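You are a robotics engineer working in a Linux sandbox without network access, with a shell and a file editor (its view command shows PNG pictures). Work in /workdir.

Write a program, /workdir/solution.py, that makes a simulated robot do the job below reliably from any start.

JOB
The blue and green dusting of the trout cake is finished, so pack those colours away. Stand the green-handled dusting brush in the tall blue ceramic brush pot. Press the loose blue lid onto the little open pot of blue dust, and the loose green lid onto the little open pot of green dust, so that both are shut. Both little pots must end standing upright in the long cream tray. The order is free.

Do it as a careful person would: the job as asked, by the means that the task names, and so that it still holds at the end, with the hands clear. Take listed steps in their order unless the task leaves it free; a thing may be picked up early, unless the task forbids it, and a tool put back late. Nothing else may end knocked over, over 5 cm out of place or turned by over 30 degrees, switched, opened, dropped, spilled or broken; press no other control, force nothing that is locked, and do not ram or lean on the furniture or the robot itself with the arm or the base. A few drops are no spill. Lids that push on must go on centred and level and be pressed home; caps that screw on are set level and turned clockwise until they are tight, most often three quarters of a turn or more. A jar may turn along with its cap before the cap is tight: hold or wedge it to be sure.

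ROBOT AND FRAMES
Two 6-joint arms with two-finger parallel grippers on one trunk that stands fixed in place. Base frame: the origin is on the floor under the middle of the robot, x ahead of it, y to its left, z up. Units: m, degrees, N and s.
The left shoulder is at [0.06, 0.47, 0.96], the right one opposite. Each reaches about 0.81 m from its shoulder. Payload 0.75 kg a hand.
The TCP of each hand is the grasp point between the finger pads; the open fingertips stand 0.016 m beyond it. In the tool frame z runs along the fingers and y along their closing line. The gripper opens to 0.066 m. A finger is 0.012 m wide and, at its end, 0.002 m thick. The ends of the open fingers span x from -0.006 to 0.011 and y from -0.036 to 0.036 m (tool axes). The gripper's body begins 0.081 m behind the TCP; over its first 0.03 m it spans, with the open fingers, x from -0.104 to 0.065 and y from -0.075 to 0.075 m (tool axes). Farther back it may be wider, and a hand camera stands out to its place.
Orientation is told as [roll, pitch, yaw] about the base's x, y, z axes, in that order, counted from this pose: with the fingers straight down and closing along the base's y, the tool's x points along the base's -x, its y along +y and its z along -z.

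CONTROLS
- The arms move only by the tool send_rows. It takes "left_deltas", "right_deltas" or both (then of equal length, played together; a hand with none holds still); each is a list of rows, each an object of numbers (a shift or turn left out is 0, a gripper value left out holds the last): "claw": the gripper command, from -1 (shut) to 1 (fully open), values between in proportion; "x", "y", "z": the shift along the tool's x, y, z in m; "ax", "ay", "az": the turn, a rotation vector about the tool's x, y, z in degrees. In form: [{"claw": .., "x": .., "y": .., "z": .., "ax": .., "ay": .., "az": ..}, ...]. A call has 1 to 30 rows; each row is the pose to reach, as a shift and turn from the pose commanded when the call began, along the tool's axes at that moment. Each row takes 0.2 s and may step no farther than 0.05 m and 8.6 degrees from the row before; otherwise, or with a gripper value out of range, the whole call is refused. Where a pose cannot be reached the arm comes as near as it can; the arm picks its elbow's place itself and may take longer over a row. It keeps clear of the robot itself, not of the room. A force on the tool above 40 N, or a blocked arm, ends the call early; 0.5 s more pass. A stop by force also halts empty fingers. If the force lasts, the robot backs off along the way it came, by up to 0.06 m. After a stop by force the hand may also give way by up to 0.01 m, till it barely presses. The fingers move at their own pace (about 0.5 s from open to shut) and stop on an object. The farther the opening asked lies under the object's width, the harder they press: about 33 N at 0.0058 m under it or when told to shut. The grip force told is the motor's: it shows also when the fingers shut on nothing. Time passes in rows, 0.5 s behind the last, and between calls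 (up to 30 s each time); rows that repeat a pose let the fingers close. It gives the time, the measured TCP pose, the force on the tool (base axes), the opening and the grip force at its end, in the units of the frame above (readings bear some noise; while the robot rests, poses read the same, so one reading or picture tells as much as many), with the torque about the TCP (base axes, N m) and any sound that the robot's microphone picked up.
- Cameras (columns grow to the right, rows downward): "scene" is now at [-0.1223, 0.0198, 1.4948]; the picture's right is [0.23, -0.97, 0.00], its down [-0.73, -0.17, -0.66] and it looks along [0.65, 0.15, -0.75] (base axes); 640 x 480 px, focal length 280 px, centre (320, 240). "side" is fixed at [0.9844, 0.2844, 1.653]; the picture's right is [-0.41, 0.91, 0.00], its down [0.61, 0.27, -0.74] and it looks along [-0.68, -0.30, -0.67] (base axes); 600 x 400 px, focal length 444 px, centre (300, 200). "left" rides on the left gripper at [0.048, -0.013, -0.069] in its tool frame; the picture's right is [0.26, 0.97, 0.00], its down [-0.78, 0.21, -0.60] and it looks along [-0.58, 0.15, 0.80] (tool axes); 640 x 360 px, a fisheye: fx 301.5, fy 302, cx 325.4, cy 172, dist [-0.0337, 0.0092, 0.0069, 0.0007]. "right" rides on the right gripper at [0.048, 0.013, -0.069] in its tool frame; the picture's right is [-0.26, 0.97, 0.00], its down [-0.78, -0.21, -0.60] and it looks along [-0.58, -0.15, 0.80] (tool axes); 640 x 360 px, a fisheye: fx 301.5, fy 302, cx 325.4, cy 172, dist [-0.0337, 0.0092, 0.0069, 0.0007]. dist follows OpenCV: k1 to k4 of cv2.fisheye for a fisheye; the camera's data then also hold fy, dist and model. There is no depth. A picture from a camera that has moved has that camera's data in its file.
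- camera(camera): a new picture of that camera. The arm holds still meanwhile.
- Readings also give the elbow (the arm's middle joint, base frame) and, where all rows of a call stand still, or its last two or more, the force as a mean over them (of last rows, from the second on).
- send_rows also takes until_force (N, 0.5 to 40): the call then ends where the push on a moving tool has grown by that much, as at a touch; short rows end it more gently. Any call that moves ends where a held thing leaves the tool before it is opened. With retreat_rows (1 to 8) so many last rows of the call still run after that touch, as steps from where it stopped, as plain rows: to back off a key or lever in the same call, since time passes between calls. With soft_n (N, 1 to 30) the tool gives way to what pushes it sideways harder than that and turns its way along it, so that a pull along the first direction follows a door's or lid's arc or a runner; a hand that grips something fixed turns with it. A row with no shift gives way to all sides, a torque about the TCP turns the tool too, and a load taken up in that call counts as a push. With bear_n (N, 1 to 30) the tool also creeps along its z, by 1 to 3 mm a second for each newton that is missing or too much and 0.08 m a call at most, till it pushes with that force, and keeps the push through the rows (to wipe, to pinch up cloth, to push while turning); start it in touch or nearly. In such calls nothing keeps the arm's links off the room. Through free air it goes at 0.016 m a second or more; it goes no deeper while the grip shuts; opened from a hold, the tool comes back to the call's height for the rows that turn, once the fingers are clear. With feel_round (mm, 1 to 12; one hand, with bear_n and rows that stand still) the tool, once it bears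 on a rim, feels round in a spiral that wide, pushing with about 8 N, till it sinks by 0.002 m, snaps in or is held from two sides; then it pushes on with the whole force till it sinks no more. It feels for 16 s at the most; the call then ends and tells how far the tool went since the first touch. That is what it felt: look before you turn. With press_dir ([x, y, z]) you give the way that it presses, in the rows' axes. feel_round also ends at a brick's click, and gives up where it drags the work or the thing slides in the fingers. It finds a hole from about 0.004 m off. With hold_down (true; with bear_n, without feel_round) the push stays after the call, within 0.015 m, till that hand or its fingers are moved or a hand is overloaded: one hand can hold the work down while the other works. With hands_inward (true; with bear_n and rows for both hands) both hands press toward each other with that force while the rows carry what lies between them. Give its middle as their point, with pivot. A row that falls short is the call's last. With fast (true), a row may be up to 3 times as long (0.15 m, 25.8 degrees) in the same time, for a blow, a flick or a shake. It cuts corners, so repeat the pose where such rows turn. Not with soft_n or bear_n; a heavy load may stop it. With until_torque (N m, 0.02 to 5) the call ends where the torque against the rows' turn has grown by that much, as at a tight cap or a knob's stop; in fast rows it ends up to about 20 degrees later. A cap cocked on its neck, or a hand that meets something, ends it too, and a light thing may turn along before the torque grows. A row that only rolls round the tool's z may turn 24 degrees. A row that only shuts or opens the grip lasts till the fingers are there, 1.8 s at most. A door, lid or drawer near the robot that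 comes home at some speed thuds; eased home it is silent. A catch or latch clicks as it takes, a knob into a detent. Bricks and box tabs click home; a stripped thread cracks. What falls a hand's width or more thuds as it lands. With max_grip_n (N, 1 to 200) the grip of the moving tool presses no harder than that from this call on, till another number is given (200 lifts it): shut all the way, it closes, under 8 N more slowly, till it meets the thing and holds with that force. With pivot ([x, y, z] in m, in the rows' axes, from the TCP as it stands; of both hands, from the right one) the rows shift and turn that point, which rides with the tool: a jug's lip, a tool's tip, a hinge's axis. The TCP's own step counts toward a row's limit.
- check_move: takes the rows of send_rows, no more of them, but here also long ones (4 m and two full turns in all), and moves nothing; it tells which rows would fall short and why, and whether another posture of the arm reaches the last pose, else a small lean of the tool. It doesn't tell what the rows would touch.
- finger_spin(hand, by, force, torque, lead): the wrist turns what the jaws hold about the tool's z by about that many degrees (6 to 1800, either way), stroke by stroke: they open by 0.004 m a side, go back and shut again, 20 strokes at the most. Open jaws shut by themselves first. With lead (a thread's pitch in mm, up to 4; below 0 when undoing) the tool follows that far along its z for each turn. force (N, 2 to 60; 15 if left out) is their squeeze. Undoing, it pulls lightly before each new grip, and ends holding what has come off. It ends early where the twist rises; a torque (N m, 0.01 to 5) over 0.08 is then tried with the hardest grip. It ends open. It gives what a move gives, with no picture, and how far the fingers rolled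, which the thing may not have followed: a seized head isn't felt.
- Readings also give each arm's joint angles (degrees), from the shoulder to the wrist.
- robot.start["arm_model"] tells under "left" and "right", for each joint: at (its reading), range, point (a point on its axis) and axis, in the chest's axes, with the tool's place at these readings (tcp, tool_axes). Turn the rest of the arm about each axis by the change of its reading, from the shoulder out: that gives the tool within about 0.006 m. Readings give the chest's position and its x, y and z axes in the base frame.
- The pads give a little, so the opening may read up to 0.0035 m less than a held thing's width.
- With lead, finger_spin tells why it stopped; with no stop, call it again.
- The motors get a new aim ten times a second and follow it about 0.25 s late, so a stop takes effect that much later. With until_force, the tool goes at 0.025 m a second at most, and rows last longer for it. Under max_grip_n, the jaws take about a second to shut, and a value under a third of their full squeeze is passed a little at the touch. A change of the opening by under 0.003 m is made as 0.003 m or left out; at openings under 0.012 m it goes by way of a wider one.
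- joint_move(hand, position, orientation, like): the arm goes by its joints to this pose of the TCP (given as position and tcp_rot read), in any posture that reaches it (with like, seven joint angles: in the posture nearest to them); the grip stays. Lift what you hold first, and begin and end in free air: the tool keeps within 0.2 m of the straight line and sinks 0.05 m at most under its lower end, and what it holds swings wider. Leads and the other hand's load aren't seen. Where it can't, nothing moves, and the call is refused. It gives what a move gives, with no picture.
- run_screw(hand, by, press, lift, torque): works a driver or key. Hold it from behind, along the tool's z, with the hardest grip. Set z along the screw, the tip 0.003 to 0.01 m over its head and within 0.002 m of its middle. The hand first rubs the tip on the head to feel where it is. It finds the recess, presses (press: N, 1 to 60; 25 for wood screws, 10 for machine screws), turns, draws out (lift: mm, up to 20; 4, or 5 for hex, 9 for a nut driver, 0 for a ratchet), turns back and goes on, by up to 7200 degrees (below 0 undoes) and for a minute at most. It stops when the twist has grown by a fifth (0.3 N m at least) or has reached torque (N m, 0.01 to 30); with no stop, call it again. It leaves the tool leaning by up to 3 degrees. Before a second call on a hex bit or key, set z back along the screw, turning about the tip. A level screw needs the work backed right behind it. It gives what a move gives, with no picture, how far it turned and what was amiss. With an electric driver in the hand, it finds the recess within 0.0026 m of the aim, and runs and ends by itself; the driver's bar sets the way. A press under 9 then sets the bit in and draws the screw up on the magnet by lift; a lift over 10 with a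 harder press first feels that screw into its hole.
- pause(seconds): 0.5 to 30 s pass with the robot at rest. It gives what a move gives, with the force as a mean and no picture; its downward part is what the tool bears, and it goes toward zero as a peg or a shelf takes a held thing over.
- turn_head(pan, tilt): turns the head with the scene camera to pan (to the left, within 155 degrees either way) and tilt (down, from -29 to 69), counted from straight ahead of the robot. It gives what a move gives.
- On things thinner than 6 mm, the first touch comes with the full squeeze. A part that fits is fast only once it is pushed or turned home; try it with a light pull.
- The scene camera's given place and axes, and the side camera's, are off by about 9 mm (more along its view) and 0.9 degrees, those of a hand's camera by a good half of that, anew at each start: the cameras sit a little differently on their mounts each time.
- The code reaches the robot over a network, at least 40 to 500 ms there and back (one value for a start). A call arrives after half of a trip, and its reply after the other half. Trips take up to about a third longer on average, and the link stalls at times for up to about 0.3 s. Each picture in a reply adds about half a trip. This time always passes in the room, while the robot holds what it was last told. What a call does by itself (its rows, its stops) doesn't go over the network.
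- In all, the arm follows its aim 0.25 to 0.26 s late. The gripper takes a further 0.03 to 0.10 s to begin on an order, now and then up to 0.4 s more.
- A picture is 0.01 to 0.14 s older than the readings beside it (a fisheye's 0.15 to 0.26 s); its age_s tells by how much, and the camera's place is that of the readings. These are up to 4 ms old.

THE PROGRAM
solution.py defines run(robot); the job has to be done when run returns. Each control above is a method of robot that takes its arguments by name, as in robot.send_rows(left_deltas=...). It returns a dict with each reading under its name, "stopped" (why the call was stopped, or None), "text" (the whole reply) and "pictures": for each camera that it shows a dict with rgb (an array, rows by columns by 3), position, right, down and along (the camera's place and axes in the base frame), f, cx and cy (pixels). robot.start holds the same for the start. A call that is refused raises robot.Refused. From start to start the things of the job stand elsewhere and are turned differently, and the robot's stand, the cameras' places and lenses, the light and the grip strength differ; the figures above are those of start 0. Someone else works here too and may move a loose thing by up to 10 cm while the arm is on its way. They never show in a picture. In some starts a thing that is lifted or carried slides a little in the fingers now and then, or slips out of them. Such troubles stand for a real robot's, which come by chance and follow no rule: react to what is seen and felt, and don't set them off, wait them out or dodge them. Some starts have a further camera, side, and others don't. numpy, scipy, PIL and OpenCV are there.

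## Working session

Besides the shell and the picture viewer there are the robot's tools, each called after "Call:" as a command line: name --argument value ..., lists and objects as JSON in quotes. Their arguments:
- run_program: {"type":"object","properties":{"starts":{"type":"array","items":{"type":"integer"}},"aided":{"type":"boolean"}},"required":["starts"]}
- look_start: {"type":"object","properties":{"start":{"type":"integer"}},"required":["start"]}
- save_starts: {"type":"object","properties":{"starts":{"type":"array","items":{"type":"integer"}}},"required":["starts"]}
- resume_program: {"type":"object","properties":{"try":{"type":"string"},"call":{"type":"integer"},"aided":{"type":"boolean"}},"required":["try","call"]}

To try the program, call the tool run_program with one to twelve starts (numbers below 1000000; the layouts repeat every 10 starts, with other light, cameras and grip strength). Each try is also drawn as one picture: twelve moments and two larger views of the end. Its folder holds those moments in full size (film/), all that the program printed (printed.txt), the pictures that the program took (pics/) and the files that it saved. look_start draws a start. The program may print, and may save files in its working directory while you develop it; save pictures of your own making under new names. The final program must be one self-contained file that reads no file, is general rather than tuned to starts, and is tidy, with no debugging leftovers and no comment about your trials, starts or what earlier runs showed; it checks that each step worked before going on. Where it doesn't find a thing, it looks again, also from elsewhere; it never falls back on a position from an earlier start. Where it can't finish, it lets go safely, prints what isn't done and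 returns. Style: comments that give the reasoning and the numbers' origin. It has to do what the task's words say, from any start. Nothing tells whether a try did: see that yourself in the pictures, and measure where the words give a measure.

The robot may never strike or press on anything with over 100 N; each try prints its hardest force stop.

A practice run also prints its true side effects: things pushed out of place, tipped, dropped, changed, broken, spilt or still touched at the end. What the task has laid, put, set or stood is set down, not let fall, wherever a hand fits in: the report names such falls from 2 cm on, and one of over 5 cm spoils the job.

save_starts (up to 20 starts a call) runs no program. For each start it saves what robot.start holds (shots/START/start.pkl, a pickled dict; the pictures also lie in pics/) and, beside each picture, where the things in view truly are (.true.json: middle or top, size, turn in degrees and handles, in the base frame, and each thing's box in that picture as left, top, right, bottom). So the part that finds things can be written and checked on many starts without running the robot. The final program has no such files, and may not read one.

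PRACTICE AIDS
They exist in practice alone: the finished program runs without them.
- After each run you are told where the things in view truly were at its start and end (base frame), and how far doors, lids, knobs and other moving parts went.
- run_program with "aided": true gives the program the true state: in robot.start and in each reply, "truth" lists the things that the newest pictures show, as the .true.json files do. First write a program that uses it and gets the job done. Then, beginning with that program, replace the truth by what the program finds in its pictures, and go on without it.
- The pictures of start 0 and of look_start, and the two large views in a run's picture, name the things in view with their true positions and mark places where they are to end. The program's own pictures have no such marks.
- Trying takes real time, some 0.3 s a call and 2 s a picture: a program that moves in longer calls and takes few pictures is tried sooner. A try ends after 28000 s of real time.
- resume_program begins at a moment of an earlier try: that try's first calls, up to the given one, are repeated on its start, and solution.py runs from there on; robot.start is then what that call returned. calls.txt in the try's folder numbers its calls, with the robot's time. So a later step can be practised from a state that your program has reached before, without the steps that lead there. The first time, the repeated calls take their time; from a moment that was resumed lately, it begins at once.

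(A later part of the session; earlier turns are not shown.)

```bash
cd /workdir && cat src/a_head.py src/b_arm.py && cat dev.py st.py
```

```text
"""Pack away the blue and green cake dust: lids on, pots into the tray, brush into its pot."""
import collections
import copy
import itertools

import cv2
import numpy as np
from scipy import ndimage
from scipy.optimize import least_squares
from scipy.spatial.transform import Rotation as Rot

UP = np.array([0.0, 0.0, 1.0])
TOP_GUESS = 0.90          # a kitchen worktop's height; the hand's camera measures it properly


class Trouble(Exception):
    """A step did not work out; the caller looks again and decides what to do."""


class OutOfReach(Trouble):
    """This arm can't do the step as things stand; the other one may."""


def unit(v):
    return v / (np.linalg.norm(v, axis=-1, keepdims=True) + 1e-12)


def heading(degrees):
    return np.array([np.cos(np.radians(degrees)), np.sin(np.radians(degrees)), 0.0])


def bearing(v):
    return np.degrees(np.arctan2(v[1], v[0]))


def wrapped(degrees, period=360):
    return (degrees + period / 2) % period - period / 2


def apart(a, b):
    """Distance as seen from above."""
    return np.linalg.norm((np.asarray(a) - b)[..., :2], axis=-1)


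def at_height(p, z):
    return np.array([p[0], p[1], z])


def turn(axis, degrees):
    return Rot.from_rotvec(unit(np.asarray(axis, float)) * np.radians(degrees)).as_matrix()


def ring(n):
    """n level unit vectors, evenly round the compass."""
    return np.array([heading(a) for a in np.arange(n) * 360.0 / n])


def square_grid(centre, half, step):
    """Level grid of points round centre, indexed [x, y]."""
    t = np.arange(-round(half / step), round(half / step) + 1) * step
    return centre + np.stack(np.meshgrid(t, t, [0.0], indexing="ij"), -1)[:, :, 0]


def tamed(residuals):
    """Residuals (in sigmas) whose pull fades beyond about two sigmas, so outliers do no harm."""
    return residuals / np.sqrt(1 + residuals ** 2 / 4)


FINGERS_DOWN = np.diag([-1.0, 1.0, -1.0])


def hand_axes(yaw, lean):
    """Tool axes with a level closing line and the fingers leaning forward, towards yaw."""
    return turn(UP, yaw) @ turn([0, 1, 0], -lean) @ FINGERS_DOWN


def lean_of(axes):
    return np.degrees(np.arccos(np.clip(-axes[2, 2], -1, 1)))


# ---------------------------------------------------------------------------- pictures

class View:
    """A picture with the place and the axes (columns: right, down, along) of its camera."""

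    def __init__(self, picture):
        self.rgb = np.asarray(picture["rgb"])
        self.focal = np.array([picture["f"], picture.get("fy", picture["f"])])
        self.middle = np.array([picture["cx"], picture["cy"]])
        self.dist = np.r_[picture["dist"][::-1], 1.0] if picture.get("model") == "fisheye" else None
        self.place = np.array(picture["position"], float)
        self.axes = Rot.from_matrix(np.transpose([picture[k] for k in ("right", "down", "along")])).as_matrix()
        self.clear = np.ones(self.rgb.shape[:2], np.float32)  # 0 where the hand hides the room
        self.joints = self.opening = None
        # Logarithms make contrasts and colour differences independent of the exposure.
        self.log = np.log(cv2.GaussianBlur(self.rgb.astype(np.float32), (0, 0), 0.7) + 8)

    def project(self, points):
        x = (np.asarray(points) - self.place) @ self.axes
        if self.dist is None:
            return self.middle + self.focal * x[..., :2] / np.maximum(x[..., 2:], 1e-6)
        r = np.linalg.norm(x[..., :2], axis=-1, keepdims=True) + 1e-12
        angle = np.arctan2(r, x[..., 2:])
        return self.middle + self.focal * x[..., :2] / r * angle * np.polyval(self.dist, angle ** 2)

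    def own_rays(self, pixels):
        """Unit rays through pixels, in the camera's axes."""
        x = (np.asarray(pixels, float) - self.middle) / self.focal
        r = np.linalg.norm(x, axis=-1, keepdims=True) + 1e-12
        angle = np.arctan(r)
        if self.dist is not None:
            for _ in range(8):
                angle = r / np.polyval(self.dist, angle ** 2)
        return np.concatenate([x / r * np.sin(angle), np.cos(angle)], -1)

    def rays(self, pixels):
        return self.own_rays(pixels) @ self.axes.T

    def on_level(self, pixels, z):
        d = self.rays(pixels)
        return self.place + d * (z - self.place[2]) / np.minimum(d[..., 2:], -1e-3)

    def sees(self, points):
        return sample(self.clear, self.project(points), cv2.BORDER_CONSTANT) > 0.99


def head_view(robot):
    return View(robot.camera(camera="scene")["pictures"]["scene"])


def sample(image, pixels, border=cv2.BORDER_REPLICATE):
    """Bilinear values of an image at an array of (column, row)."""
    flat = np.clip(pixels, -9, 9999).reshape(-1, 2).astype(np.float32)
    padded = np.pad(flat, ((0, -len(flat) % 256), (0, 0))).reshape(-1, 256, 2)  # remap wants a 2-D map
    values = cv2.remap(image, padded, None, cv2.INTER_LINEAR, borderMode=border)
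    return values.reshape((-1,) + image.shape[2:])[:len(flat)].reshape(np.shape(pixels)[:-1] + image.shape[2:])


def rising_edges(image, pixels, normals, reach):
    """Where, within reach px along each normal, the image rises most; and by how much in 2 px."""
    t = np.arange(-reach - 1, reach + 1.01, 0.25)
    profile = sample(image, pixels[:, None] + normals[:, None] * t[:, None])
    rise, t = profile[:, 8:] - profile[:, :-8], t[4:-4]
    most = rise.max(1, keepdims=True)
    weight = np.clip(rise - most / 2, 0, None) * (abs(t - t[rise.argmax(1), None]) < 2)
    return pixels + normals * (weight @ t / (weight.sum(1) + 1e-9))[:, None], most[:, 0]


# ---------------------------------------------------------------------------- the arm

MOVING = [0, 1, 3, 4, 5, 6]             # the third of the seven joints that are read is locked
SHOULDER, ELBOW = 1, 2
OPEN = 0.066
TIP = np.array([0.0065, 0.0, 0.0163])   # from the TCP to the fingers' corner that is lowest when they lean
WRIST_TO_TIP, REACH = 0.216, 0.81
# A nearly straight arm turns joint friction into a force reading close to the 40 N stop.
LEAST_ELBOW = np.radians(40)
STIFFNESS = np.array([200, 265, 420, 60, 75, 60])  # N m a radian, from how far each motor yields


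def shares(steps, radians):
    """Parts of a way, in at least so many steps of at most 6 degrees, slowing towards its end."""
    count = int(max(steps, np.degrees(radians) / 6)) + 1
    return np.r_[np.arange(1, count), count - 0.4, count - 0.1, count] / count


def poised(axes):
    """The axes with which to wait over a pose: tilted by 3 degrees.

    Small corrections stick and slip by millimetres. From there every joint has some way
    to slide, and one steady descent ends within half a millimetre.
    """
    return turn(np.cross(axes[:, 1], UP) - axes[:, 1], 3.2) @ axes


class Arm:
    """Drives the fingertips to true poses, in spite of joint offsets, sag and friction."""

    def __init__(self, robot, side, readings):
        self.robot, self.side = robot, side
        self.camera_side = -1 if side == "left" else 1  # along the tool's y
        model = robot.start["arm_model"][side]
        chest = np.array(robot.start["chest position"])
        self.home = np.radians(model["at"])[MOVING]
        self.limits = np.radians(model["range"])[MOVING] + np.radians([3, -3])
        self.limits[ELBOW, 0] = LEAST_ELBOW
        self.pivots = np.array(model["point"])[MOVING] + chest
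        self.hinges = unit(np.array(model["axis"])[MOVING])
        self.home_tcp = np.array(model["tcp"]) + chest
        self.home_axes = Rot.from_matrix(np.transpose(model["tool_axes"])).as_matrix()
        self.shoulder = self.pivots[SHOULDER]
        self.offsets = np.zeros(8)      # true joint angles minus the read ones; the hand's tilts on the wrist
        self.mount = np.zeros(6)        # the camera's shift (mm) and turn (degrees) on its mount
        self.learnt = np.zeros((2, 6))  # corrections to lead(), for falling and rising angles
        self.ways = np.ones(6, int)     # 1 where a joint's angle last rose, 0 where it fell
        self.snapped = False
        self.read(readings)
        self.aim = self.joints.copy()
        self.aim_known = False

    # Kinematics

    def chain(self, joints):
        """TCP, tool axes and the TCP's Jacobian at these joint angles."""
        axes, shift, pivots, hinges = np.eye(3), np.zeros(3), [], []
        turns = Rot.from_rotvec(self.hinges * (joints - self.home)[:, None]).as_matrix()
        for pivot, hinge, rotation in zip(self.pivots, self.hinges, turns):
            pivots.append(axes @ pivot + shift)
            hinges.append(axes @ hinge)
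            shift = shift + axes @ (pivot - rotation @ pivot)
            axes = axes @ rotation
        tcp = axes @ self.home_tcp + shift
        return tcp, axes @ self.home_axes, np.c_[np.cross(hinges, tcp - np.array(pivots)), hinges].T

    def true_pose(self, joints):
        """The same for the fingertips, where they truly are at these readings."""
        tcp, axes, jacobian = self.chain(joints + self.offsets[:6])
        jacobian[:3] += np.cross(jacobian[3:].T, axes @ TIP).T
        return tcp + axes @ TIP, axes @ Rot.from_rotvec([*self.offsets[6:], 0]).as_matrix(), jacobian

    def solve(self, tip, axes, near=None):
        """Readings that put the fingertips at this pose, or None if it is out of reach."""
        if np.linalg.norm(tip - axes[:, 2] * WRIST_TO_TIP - self.shoulder) > 0.6:  # both links: 0.606 m
            return None
        if near is None:
            # Elbow up and wrist bent down, facing the goal.
            swing = np.radians(self.towards(tip) - self.towards(self.home_tcp)) * self.hinges[0, 2]
            roll = wrapped(bearing(axes[:, 1]) - 90 - self.towards(tip))
            near = np.r_[self.home[0] + swing, np.radians([15, 80, 0, 70, roll])]
        joints = near.copy()
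        for _ in range(40):
            at, at_axes, jacobian = self.true_pose(joints)
            miss = np.r_[tip - at, Rot.from_matrix(axes @ at_axes.T).as_rotvec()]
            if abs(miss).max() < 1e-5:
                inside = np.all((joints > self.limits[:, 0]) & (joints < self.limits[:, 1]))
                return joints if inside and joints[4] > np.radians(12) else None  # straight wrist: singular
            step = np.linalg.solve(jacobian.T @ jacobian + 1e-6 * np.eye(6), jacobian.T @ miss)
            joints += step * min(1.0, 0.5 / abs(step).max())
        return None

    def towards(self, point):
        return bearing(point - self.shoulder)

    def raised(self, joints, height):
        """The hand works at the shoulder's height, so that joint alone lifts it, and always can."""
        return joints - np.eye(6)[SHOULDER] * height / apart(self.chain(joints)[0], self.shoulder)

    def swing(self, start, goal, step):
        """Joint angles on the direct way between two postures."""
        length = np.linalg.norm(self.chain(goal)[0] - self.chain(start)[0])
        return [start + (goal - start) * share for share in shares(length / step, abs(goal - start).max())]

    # Readings

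    def read(self, reply):
        """Blend the joint angles (told to 0.1 degrees) with the pose (told to 0.1 mm)."""
        told = {key[len(self.side) + 1:]: value for key, value in reply.items() if key.startswith(self.side + "_")}
        joints = np.radians(told["joint angles"])[MOVING]
        tcp, axes, jacobian = self.chain(joints)
        read_axes = Rot.from_euler("xyz", told["tcp_rot"], degrees=True).as_matrix() @ FINGERS_DOWN
        miss = np.r_[told["position"] - tcp, Rot.from_matrix(read_axes @ axes.T).as_rotvec()]
        weight = np.repeat([np.radians(0.1) / 0.0003, 1.0], 3)
        self.joints = joints + np.linalg.lstsq(np.r_[jacobian * weight[:, None], np.eye(6)],
                                               np.r_[miss * weight, np.zeros(6)], rcond=None)[0]
        self.opening = told["gripper_width"]
        self.force = np.array(told.get("mean force", told["force"]))
        self.reply = reply
        self.snapped |= "snap" in reply.get("text", "")

    @property
    def tip(self):
        return self.true_pose(self.joints)[0]

    @property
    def axes(self):
        return self.true_pose(self.joints)[1]

    # Moving

    def lead(self, joints, ways):
        """How far each motor's aim must lie from an angle for the joint to slide just up to it.

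        The degrees are aim minus reading at rest, for either way of turning. The shoulder's
        grow with the lever (m) of the hand's weight, which acts 0.13 m behind the TCP.
        """
        tcp, axes, _ = self.chain(joints)
        lever = apart(tcp - 0.13 * axes[:, 2], self.shoulder)
        table = np.radians([[-0.12, -0.05 - 5.1 * lever, -0.93, -0.2, -0.35, -0.2],
                            [0.17, 0.25 - 0.9 * lever, 0.05, 0.2, 0.25, 0.2]])
        return (table + self.learnt)[ways, np.arange(6)]

    def send(self, aims, **options):
        """Play motor aims as rows, split where a step would pass a row's 0.05 m or 8.6 degrees."""
        steps = []
        for aim in aims:
            last = steps[-1] if steps else self.aim
            (a, a_axes, _), (b, b_axes, _) = self.chain(last), self.chain(aim)
            angle = np.degrees(Rot.from_matrix(a_axes.T @ b_axes).magnitude())
            steps += list(np.linspace(last, aim, int(max(np.linalg.norm(b - a) / 0.04, angle / 7.5)) + 2)[1:])
        for first in range(0, len(steps), 30):
            tcp, axes, _ = self.chain(self.aim)
            rows = []
            for aim in steps[first:first + 30]:
                to, to_axes, _ = self.chain(aim)
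                delta = np.r_[(to - tcp) @ axes, Rot.from_matrix(axes.T @ to_axes).as_rotvec(degrees=True)]
                rows.append(dict(zip(("x", "y", "z", "ax", "ay", "az"), delta.tolist())))
            self.read(self.robot.send_rows(**{self.side + "_deltas": rows}, **options))
            self.aim = aim
            if self.reply["stopped"]:
                self.lose_aim()
                raise Trouble(f"the {self.side} arm was stopped: {self.reply['stopped']}")

    def lose_aim(self):
        """The robot has changed its aim by itself; guess it until it can be set again."""
        self.aim, self.aim_known = self.joints.copy(), False

    def set_aim(self):
        """Rows are relative to an aim that is never told; joint_move sets it outright (free air only)."""
        aim = self.joints + (self.lead(self.joints, 0) + self.lead(self.joints, 1)) / 2
        tcp, axes, _ = self.chain(aim)
        angles = Rot.from_matrix(axes @ FINGERS_DOWN).as_euler("xyz", degrees=True)
        try:
            self.read(self.robot.joint_move(hand=self.side, position=tcp.tolist(), orientation=angles.tolist(),
                                            like=np.insert(np.degrees(aim), 2, 0.0).tolist()))
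        except self.robot.Refused:
            return
        self.aim, self.aim_known = aim, not self.reply["stopped"]

    def follow(self, path, learn):
        """Run through joint angles, each motor leading in the way that its joint has to turn."""
        aims, anchor, aim, start = [], self.joints.copy(), self.aim, self.joints
        for joints in path:
            moves = abs(joints - anchor) > np.radians(0.03)
            self.ways = np.where(moves, joints > anchor, self.ways)
            anchor = np.where(moves, joints, anchor)
            aim = np.where(moves, joints + self.lead(joints, self.ways), aim)
            aims.append(aim)
        self.send(aims + [aim] * 2)  # the hand's pictures are 0.25 s old, so it must have rested that long
        # Joints stick and slip by some tenths of a degree, so only part of each miss is learnt.
        turned = abs(anchor - start) > np.radians(0.1)
        miss = np.clip(anchor - self.joints, -0.015, 0.015)
        self.learnt[self.ways, np.arange(6)] += 0.35 * miss * turned * (learn and self.aim_known)
        self.learnt = np.clip(self.learnt, -0.018, 0.018)

    def line(self, tip, axes, step):
        """Joint angles along the straight way to a pose; None if out of reach."""
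        joints = self.joints
        at, at_axes, _ = self.true_pose(joints)
        swing = Rot.from_matrix(axes @ at_axes.T).as_rotvec()
        path = []
        for share in shares(np.linalg.norm(tip - at) / step, np.linalg.norm(swing)):
            joints = self.solve(at + (tip - at) * share, Rot.from_rotvec(swing * share).as_matrix() @ at_axes, joints)
            if joints is None:
                return None
            path.append(joints)
        return path

    def move(self, tip, axes, step=0.02, learn=True):
        """Go to a pose: in a straight line, or by the joints where the line leaves the arm's reach."""
        path = self.line(tip, axes, step)
        if path is None:
            goal = self.solve(tip, axes)
            if goal is None:
                raise Trouble(f"{np.round(tip, 3)} is out of the {self.side} arm's reach")
            path = self.swing(self.joints, goal, step)
        self.follow(path, learn)

    def rise_to(self, z):
        if self.tip[2] < z:
            self.follow(self.swing(self.joints, self.raised(self.joints, z - self.tip[2]), 0.01), False)

    def descend(self, tip, axes, beyond=0.0):
        """The arm is soft (about 1 N a mm), so an aim some mm beyond a surface makes a light touch."""
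        self.move(tip - UP * beyond, axes, 0.005, learn=not beyond)

    def touch_down(self, tip, axes):
        """Descend to a pose and on, until the hand stays farther behind its aim than friction explains."""
        for beyond in (0.003, 0.0055, 0.008, 0.0105):
            self.descend(tip, axes, beyond)
            print('   touch', mm(self.tip - tip), mm(beyond)) #dev
            if self.tip[2] - tip[2] > 0.009:
                raise Trouble("the hand came down on something that was not there before")
            if self.tip[2] - tip[2] + beyond > 0.0024:
                return self.push(self.joints, 1)  # ease off, so that the fingertips can slide shut
        raise Trouble("there is no surface where one was seen")

    def push(self, joints, newtons):
        """Push straight down from these joint angles: each motor takes just its share of the load."""
        slack = (self.lead(joints, 0) + self.lead(joints, 1)) / 2
        slack[SHOULDER] = self.lead(joints, 1)[SHOULDER]
        aim = joints + slack - self.true_pose(joints)[2][2] * newtons / STIFFNESS
        self.send(list(np.linspace(self.aim, aim, 6)[1:]) + [aim] * 2)

    def grip(self, opening, force=200):
        row = {"claw": float(np.clip(2 * opening / OPEN - 1, -1, 1))}
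        self.read(self.robot.send_rows(**{self.side + "_deltas": [row] * 3}, max_grip_n=force))

    # The hand's camera

    def camera_on_tool(self, mount):
        """The camera's axes and place in the tool frame: as the data sheet has them, plus mount."""
        s = self.camera_side
        told = [[-0.256 * s, 0.9667, 0.0], [-0.7757, -0.2054 * s, -0.5967], [-0.5769, -0.1527 * s, 0.8024]]
        axes = Rot.from_rotvec(mount[3:], degrees=True) * Rot.from_matrix(np.transpose(told))
        return axes.as_matrix(), np.array([0.0474, 0.01285 * s, -0.0688]) + mount[:3] / 1000

    def locate(self, view):
        """Give a picture the camera's pose at the joint readings that go with it."""
        tip, axes, _ = self.true_pose(view.joints)
        camera_axes, place = self.camera_on_tool(self.mount)
        view.axes, view.place = axes @ camera_axes, tip + axes @ (place - TIP)
        return view

    def carried(self, view):
        """An earlier picture as if it were taken now, which is true of what the hand holds."""
        view = copy.copy(view)
        view.joints = self.joints
        return self.locate(view)

    def look(self):
        view = View(self.robot.camera(camera=self.side)["pictures"][self.side])
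        view.joints, view.opening = self.joints, self.opening
        mask_fingers(self, view)
        return self.locate(view)




# ---- dev only
import pickle as _pk
_LOG=[]; TAG=['']
_look=Arm.look
def _look2(s):
    o=s.robot.camera(camera=s.side); pic=o['pictures'][s.side]
    class P:
        def camera(_,camera): return o
    r=s.robot; s.robot=P(); v=_look(s); s.robot=r
    import sys; f=sys._getframe(1)
    _LOG.append(dict(tag=TAG[0] or f.f_back.f_code.co_name+'.'+f.f_code.co_name,side=s.side,pic=pic,joints=s.joints,opening=s.opening,offsets=s.offsets.copy(),mount=s.mount.copy(),truth=o.get('truth'),time=s.reply['time'])); v.n=len(_LOG)-1; v.truth=things(o) if o.get('truth') else None
    return v
Arm.look=_look2
def things(o):
    T={}
    for t in o['truth'] if isinstance(o['truth'],list) else o['truth']['things']: T[t['name']+('_top' if 'top' in t else '')]=t
    return T
def extra(o): return [l for l in o['text'].split('\n') if not l.startswith(('time:','left','right','chest','head'))]
def mm(x): return (np.asarray(x)*1e3).round(1).tolist()
def say(a,t,ref=0): print(t,'t',a.reply['time'],mm((a.tip-ref)@turn(UP,a.towards(a.tip))),'D',np.degrees(a.aim-a.joints).round(1).tolist(),'F',a.force.round(0).tolist(),'w',a.opening,a.reply[a.side+'_finger_force'],*extra(a.reply))
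def tsay(a,c):
    if not a.reply.get('truth'): return
    T=things(a.reply); l=T.get(c+' pot lid',{}); p=T.get(c+' dust pot',{})
    if l and p: print('     TRUE lid-pot',mm((np.array(l['centre'])-p['centre'])@turn(UP,a.towards(a.tip))),l.get('tilt'),'pot',p.get('centre'),p.get('tilt'),T.get('wooden turntable',{}).get('now'))
def bsay(a):
    print('     q',np.degrees(a.joints).round())
    if not a.reply.get('truth'): return
    T=things(a.reply); print('     TRUE',T.get('dusting brush'),T.get('brush pot',{}).get('centre'))
def head_view(robot):
    o=robot.camera(camera='scene'); _LOG.append(dict(tag='head',side='scene',pic=o['pictures']['scene'],truth=o.get('truth'))); v=View(o['pictures']['scene']); v.n=len(_LOG)-1; return v
_out=open('dev.txt','w'); _print=print
def print(*a):
    _print(*a,file=_out,flush=True)
    if str(a[0])[:1].isupper(): _print(*a)
_run=run
def run(robot):
    try: _run(robot)
    finally: _pk.dump((_LOG,{k:v for k,v in robot.start.items() if k!='pictures'}),open('log.pkl','wb'))
import sys,re,numpy as np
for d in sys.argv[1:]:
    t=open(d+'/dev.txt').read(); out=[]
    for part in re.split('== ',t):
        if part.startswith('shut'):
            out.append(part.split()[1][0]+str(set(re.findall(r'lean (\d+)',part)[:1])).strip("{}'")+':'+' '.join(f'{a}/{b}' for a,b in zip(re.findall(r'seat t .*\n(?:\s+TRUE lid-pot \[([-\d.]+, [-\d.]+))?',part),re.findall(r'rise ([\d.]+)',part))).replace(', ',',')+' p'+','.join(re.findall(r'press (\d+) .*snap',part)))
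    F=lambda r:[float(x) for x in re.findall(r,t)] or [-1]
    print(d.split('start')[1],*out,'| spot',min(F(r'spot .* 0\.0\d+ \[.*\] ([\d.]+)')),'fit',min(F(r'fit .*\] ([\d.]+)')),'take',min(F(r'take .*\] ([\d.]+)')),'tray',min(F(r'tray .*\] [-\d.]+ ([\d.]+)')),'board',min(F(r'board .*\] [-\d.]+ ([\d.]+)')),'jar',min(F(r'\njar .*\] ([\d.]+)')),'brush',F(r'\nbrush .*\] [-\d.]+ ([\d.]+)')[-1],re.findall(r'in jar (\[.*\])',t)[-1].replace('np.int64',''),'touch',len(re.findall('   touch',t)),*re.findall('Trouble.*',t))
```

```bash
cd /workdir && cat src/c_calib.py src/d_small.py
```

```text
# ---------------------------------------------------------------------------- calibration

# The three straight edges in a finger's outline, measured in the hand cameras' pictures: from, to
# (mm in the tool frame, y counted from half the opening), samples, and the side where the room is.
FINGER_EDGES = [((-2.36, 0.0, 16.3), (-22.65, 5.64, -40.0), 24, 1),
                ((-2.36, 0.0, 16.3), (7.54, 0.0, 16.25), 6, -1),
                ((7.54, 1.93, 16.25), (13.78, 15.65, -15.0), 16, -1)]


def finger_outline(opening):
    """Points on both fingers' edges, points a little farther along, and the room's side."""
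    points, ahead, sides = [], [], []
    for finger in (-1, 1):
        for start, end, count, side in FINGER_EDGES:
            start, end = ((np.array(p) / 1000 + [0, opening / 2, 0]) * [1, finger, 1] for p in (start, end))
            along = unit(end - start)
            points.append(np.linspace(start + along * 0.002, end - along * 0.002, count))
            ahead.append(points[-1] + along * 0.0005)
            sides.append(np.full(count, -side * finger))
    return np.concatenate(points), np.concatenate(ahead), np.concatenate(sides)


def finger_pixels(arm, view, mount):
    """The fingers' outline in a picture, with normals that point into the room."""
    points, ahead, sides = finger_outline(view.opening)
    view.axes, view.place = arm.camera_on_tool(mount)
    pixels = view.project(points)
    return pixels, unit(view.project(ahead) - pixels)[:, ::-1] * [1, -1] * sides[:, None]


def mask_fingers(arm, view):
    """Mark the wedge that each finger hides, and the corners outside the lens's circle."""
    height, width = view.clear.shape
    view.clear[:] = 1
    for outline in finger_pixels(arm, view, arm.mount)[0].reshape(2, -1, 2):
        pad, end, back = np.split(outline, np.cumsum([edge[2] for edge in FINGER_EDGES[:2]]))
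        side = -width if back[-1, 0] < end[0, 0] else 2 * width
        foot = pad[-1] + unit(pad[-1] - pad[0]) * height
        # The knuckle stands out by up to 25 px over the end of the finger's back.
        wedge = np.r_[[foot], pad[::-1], end, back, [back[-1] - [0, 25], [side, back[-1, 1] - 25], [side, foot[1]]]]
        cv2.fillPoly(view.clear, [np.round(wedge).astype(np.int32)], 0)
    rows, columns = np.ogrid[:height, :width]
    view.clear[np.hypot(columns - view.middle[0], rows - view.middle[1]) > 318] = 0
    view.clear = cv2.erode(view.clear, np.ones((7, 7), np.uint8))


def calibrate_mount(arm, views):
    """Find how the camera sits on the hand from where it sees the fingers."""
    greys = [np.exp(view.log).mean(2) for view in views]
    span = np.arange(-21, 21.1, 1.5) / 1000  # the mount is off by some 5 mm, most along the view
    shifts = np.stack(np.meshgrid(span, span, span), -1).reshape(-1, 3)
    # In the mean of the pictures of the open hand, the room is evenly light and the fingers stay dark.
    mean = cv2.GaussianBlur(np.mean([grey for view, grey in zip(views, greys) if view.opening > 0.06], 0), (0, 0), 2)
    _, normals = finger_pixels(arm, views[-1], np.zeros(6))
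    pixels = views[-1].project(finger_outline(views[-1].opening)[0] - shifts[:, None])
    contrast = (sample(mean, pixels + 3 * normals) - sample(mean, pixels - 3 * normals)).sum(1)
    mount = np.r_[shifts[contrast.argmax()] * 1000, 0, 0, 0]

    def misses(mount, found):
        out = [mount / [5, 5, 5, 0.4, 0.4, 0.4]]
        for view, (edges, rise) in zip(views, found):
            pixels, normals = finger_pixels(arm, view, mount)
            out.append(tamed(((pixels - edges) * normals).sum(1)[rise > 25] / (reach / 5)))
        return np.concatenate(out)

    for reach in (12, 8, 4, 2):
        found = [rising_edges(grey, *finger_pixels(arm, view, mount), reach) for view, grey in zip(views, greys)]
        mount = least_squares(misses, mount, args=(found,), max_nfev=12).x
    arm.mount = mount


def matched_rays(views):
    """Features that two pictures share: the pictures' numbers and the rays in each camera."""
    sift = cv2.SIFT_create(1500, contrastThreshold=0.012)
    features, pairs, rays = [], [], []
    for number, view in enumerate(views):
        keys, looks = sift.detectAndCompute(cv2.cvtColor(view.rgb, cv2.COLOR_RGB2GRAY), view.clear.astype(np.uint8))
        if len(keys) < 10:
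            continue
        looks = np.sqrt(looks / looks.sum(1, keepdims=True))
        own = view.own_rays(np.array([key.pt for key in keys]) - 0.25)  # SIFT's upsampling adds 0.25 px
        for other, other_looks, other_rays in features:
            unlike = 1 - looks @ other_looks.T
            best, two = unlike.argmin(1), np.partition(unlike, 1, axis=1)
            sure = (two[:, 0] < 0.6 * two[:, 1]) & (unlike.argmin(0)[best] == np.arange(len(best)))
            pairs += [(number, other)] * sure.sum()
            rays += list(zip(own[sure], other_rays[best[sure]]))
        features.append((number, looks, own))
    return np.array(pairs), np.array(rays)


def crossings(cameras, rays, focal):
    """How far (px) pairs of rays miss each other; the height where they meet, and its error per px."""
    a, b = np.einsum("npij,npj->pni", cameras[..., :3], rays)
    base, normal = cameras[:, 1, :, 3] - cameras[:, 0, :, 3], np.cross(a, b)
    across_a, across_b = np.cross(base, a), np.cross(base, b)
    miss = (across_a * b).sum(1) / np.sqrt((across_a ** 2 + across_b ** 2).sum(1) + 1e-12)
    sine = np.linalg.norm(normal, axis=1) + 1e-9
    depth = (across_b * normal).sum(1) / sine ** 2
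    return np.array([miss * focal, cameras[:, 0, 2, 3] + depth * a[:, 2], abs(depth) / sine / focal + 1e-6])


# Sigmas of the six joints' errors and of the hand's two tilts: the lasting part, and the play from
# pose to pose. The waist's offset only turns the whole scene, so each arm keeps to what it saw itself.
OFFSET_SIGMAS = np.radians([0, 0.7, 0.7, 3, 3, 3, 0.2, 0.2])
PLAY_SIGMAS = np.radians([0.04, 0.06, 0.06, 0.1, 0.1, 0.1, 0, 0])


def calibrate_joints(arm, views):
    """Find the joints' offsets, and return the worktop's height.

    With the right offsets the rays to a feature meet, and the worktop's speckles lie level.
    """
    pairs, rays = matched_rays(views)
    if len(pairs) < 100:
        raise Trouble("the hand's pictures have too little in common to calibrate the arm")
    count, focal = len(views), views[0].focal[0]
    # From the unknowns (in sigmas; the last one is the worktop's height) to each picture's eight errors.
    spread = np.c_[np.tile(np.diag(OFFSET_SIGMAS), (count, 1)), np.diag(np.tile(PLAY_SIGMAS, count)),
                   np.zeros(8 * count)].reshape(count, 8, -1)

    def cameras(errors):
        poses = []
        for view, arm.offsets in zip(views, errors):
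            arm.locate(view)
            poses.append(np.c_[view.axes, view.place])
        return np.array(poses)[pairs]

    x = np.zeros(spread.shape[2])
    prior = np.diag(np.r_[np.ones(len(x) - 1), 1e-6])
    for sigma in (20, 10, 5, 3, 2, 1, 0.7, 0.6, 0.5, 0.4, 0.4, 0.4):  # px; Gauss-Newton, ever stricter on outliers
        base = cameras(spread @ x)
        miss, height, error = now = crossings(base, rays, focal)
        slopes = np.zeros((2, len(pairs), count, 8))
        for joint in range(8):
            nudged = cameras(spread @ x + 1e-6 * np.eye(8)[joint])
            for end in (0, 1):
                mixed = base.copy()
                mixed[:, end] = nudged[:, end]
                slopes[:, np.arange(len(pairs)), pairs[:, end], joint] = (crossings(mixed, rays, focal) - now)[:2] / 1e-6
        slopes = slopes.reshape(2, len(pairs), -1) @ spread.reshape(8 * count, -1)
        slopes[1, :, -1] = -1
        on_top = (abs(miss) < 1.5) & (error < 0.01) & (abs(height - TOP_GUESS) < 0.04) & (sigma < 1)
        if sigma == 0.7:
            if on_top.sum() < 20:
                raise Trouble("the worktop was not found in the hand's pictures")
            counts, levels = np.histogram(height[on_top], 20)
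            x[-1] = levels[counts.argmax():][:2].mean()
        on_top &= abs(height - x[-1]) < 0.008 * sigma + error
        misses = np.r_[miss, ((height - x[-1]) / error)[on_top]] / sigma
        slopes = np.r_[slopes[0], (slopes[1] / error[:, None])[on_top]] / sigma
        weighted = slopes.T / (1 + misses ** 2 / 4) ** 2
        x -= np.linalg.solve(weighted @ slopes + prior, weighted @ misses + prior @ x)
    cameras(spread @ x)
    arm.offsets = OFFSET_SIGMAS * x[:8]
    return x[-1]

# ---------------------------------------------------------------------------- lids and little pots

BOARD_HEIGHT = 0.048                     # the cake board's top, on its turntable, over the worktop
LID_RADIUS, LID_HEIGHT = 0.017, 0.0052
DISC_RADIUS, DISC_HEIGHT = 0.0119, 0.0025  # the coloured disc in the clear lid
POT_RADIUS, POT_HEIGHT = 0.0155, 0.0285
DUST_HEIGHT = 0.011
SHUT_LID = 0.0248                        # a shut lid's lower edge over the pot's foot
BLUENESS = {"blue": 1, "green": -1}      # the green is an olive, so it lacks blue; board and cake do not


def tint(log, colour):
    return BLUENESS[colour] * (log[..., 2] - log[..., 1])


def lid_scores(view, colour, feet):
    """How well (0 to 1) a lid's disc over each foot point is set off from its rim, in shade and in tint."""
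    spokes, centres = ring(16), feet + UP * DISC_HEIGHT
    inner, outer = (sample(view.log, view.project(centres[..., None, :] + spokes * (DISC_RADIUS + d)))
                    for d in (-0.0016, 0.0016))
    shade = np.clip((outer - inner).mean(-1) / 0.12, -1, 1).mean(-1)
    hue = np.clip(tint(inner - outer, colour) / 0.07, -1, 1).mean(-1)
    return np.minimum(shade, hue).clip(0) * view.sees(centres)


def pot_scores(view, colour, feet):
    """How much (0 to 1) dark dust of this colour stands out over each foot point."""
    dust = np.r_[ring(6) * 0.008, [[0, 0, 0]], ring(4) * 0.007 - UP * 0.007] + UP * DUST_HEIGHT
    inside = sample(view.log, view.project(feet[..., None, :] + dust))
    around = np.median(sample(view.log, view.project(feet[..., None, :] + ring(8) * 0.026 + UP * 0.008)), -2)
    dark = np.clip((around.mean(-1)[..., None] - inside.mean(-1) - 0.3) / 0.6, 0, 1).mean(-1)
    hue = np.clip(tint(inside, colour) / 0.3, -1, 1).mean(-1)
    return np.sqrt(dark * hue.clip(0)) * view.sees(feet + UP * DUST_HEIGHT)


def shut_pot_scores(view, colour, feet):
    return (pot_scores(view, colour, feet) + lid_scores(view, colour, feet + UP * SHUT_LID)) / 2


def rate(scores, views, colour, places):
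    """Each place's score in the views that show it best: glare or a finger spoils some."""
    return np.sort([scores(view, colour, places) for view in views], axis=0)[len(views) // 3:][-3:].mean(0)


def search(scores, views, colour, grid, allowed=True):
    """The best of these places, and its score."""
    places = grid.reshape(-1, 3)
    total = rate(scores, views, colour, places) * allowed
    return places[total.argmax()], total.max()


def arc(radius, height, first, last, count):
    return np.c_[np.full(count, radius), np.full(count, height), np.linspace(first, last, count)]


# Edges where a round thing is darker than what lies outside it, measured in close-ups:
# rows of radius, height over its foot, and degrees round from the side that faces the camera.
LID_OUTLINE = np.r_[arc(DISC_RADIUS, 0.00176, -85, 85, 18), arc(DISC_RADIUS, 0.00334, 95, 265, 18),
                    arc(0.01626, 0.00035, -80, 80, 16), arc(0.01626, 0.00464, 100, 260, 16)]
POT_OUTLINE = np.r_[np.linspace([0.01355, 0.004, -90], [0.01397, 0.018, -90], 10),
                    np.linspace([0.01355, 0.004, 90], [0.01397, 0.018, 90], 10), arc(0.0134, 0.0002, -55, 55, 14),
                    arc(0.01207, 0.00147, -45, 45, 12), arc(POT_RADIUS, 0.02785, 90, 270, 16)]
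SHUT_POT_OUTLINE = np.r_[POT_OUTLINE[POT_OUTLINE[:, 1] < 0.015], LID_OUTLINE + [0, SHUT_LID, 0]]


def outline_points(view, outline, foot, axes=np.eye(3), wider=0.0):
    camera, angle, radius = (view.place - foot) @ axes, np.radians(outline[:, 2]), outline[:, 0] + wider
    # From near by, the flanks lie less than a quarter turn round.
    angle += np.radians(bearing(camera)) - np.sin(angle) * np.arcsin(POT_RADIUS / max(apart(camera, 0), 0.025))
    return foot + np.c_[radius * np.cos(angle), radius * np.sin(angle), outline[:, 1]] @ axes.T


def outline_pixels(view, outline, foot, axes=np.eye(3)):
    pixels = view.project(outline_points(view, outline, foot, axes))
    return pixels, unit(view.project(outline_points(view, outline, foot, axes, 0.0005)) - pixels)


def fit_outline(views, outline, colour, foot, leeway, height=0.0002, tilt=0.001):
    """Fit a round thing near foot to its edges. Returns its foot and the share of edges that agree.

    leeway is how far to search sideways; height (m) and tilt (radians) are the sigmas of those.
    """
    greys = [view.log.mean(2) - tint(view.log, colour) for view in views]  # tint tells it from its shadow
    rises = np.arange(-round(2000 * height), round(2000 * height) + 1) / 1000
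    shifts = (square_grid(np.zeros(3), leeway, 0.0007)[..., None, :] + rises[:, None] * UP).reshape(-1, 1, 3)
    contrast = 0
    for view, grey in zip(views, greys):
        _, normals = outline_pixels(view, outline, foot)
        pixels = view.project(outline_points(view, outline, foot) + shifts)
        rise = sample(grey, pixels + 1.5 * normals) - sample(grey, pixels - 1.5 * normals)
        contrast += (np.arcsinh(rise / 0.05) * sample(view.clear, pixels, cv2.BORDER_CONSTANT)).sum(1)

    def pose(x):
        return foot + x[:3] / 1000, Rot.from_rotvec([x[3], x[4], 0]).as_matrix()

    def off_edge(x, found):
        return np.concatenate([((view.project(outline_points(view, outline, *pose(x))) - edges) * normals).sum(1)[good]
                               for view, (edges, normals, good) in zip(views, found)])

    def misses(x, found, sigma):
        # Neighbouring points share their errors, so each counts for a third.
        return np.r_[tamed(off_edge(x, found) / sigma) / 3, x / [20, 20, height * 1000, tilt, tilt]]

    x = np.r_[shifts[contrast.argmax(), 0] * 1000, 0, 0]
    for reach in (2, 1.5):
        found, in_sight = [], 0
        for view, grey in zip(views, greys):
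            pixels, normals = outline_pixels(view, outline, *pose(x))
            edges, rise = rising_edges(grey, pixels, normals, reach)
            seen = view.sees(outline_points(view, outline, *pose(x)))
            found.append((edges, normals, seen & (rise > 0.04)))
            in_sight += seen.sum()
        x = least_squares(misses, x, args=(found, reach / 2.5), x_scale=[1, 1, 1, 0.05, 0.05], max_nfev=15).x
    return pose(x)[0], (abs(off_edge(x, found)) < 1).sum() / max(in_sight, 30)
```

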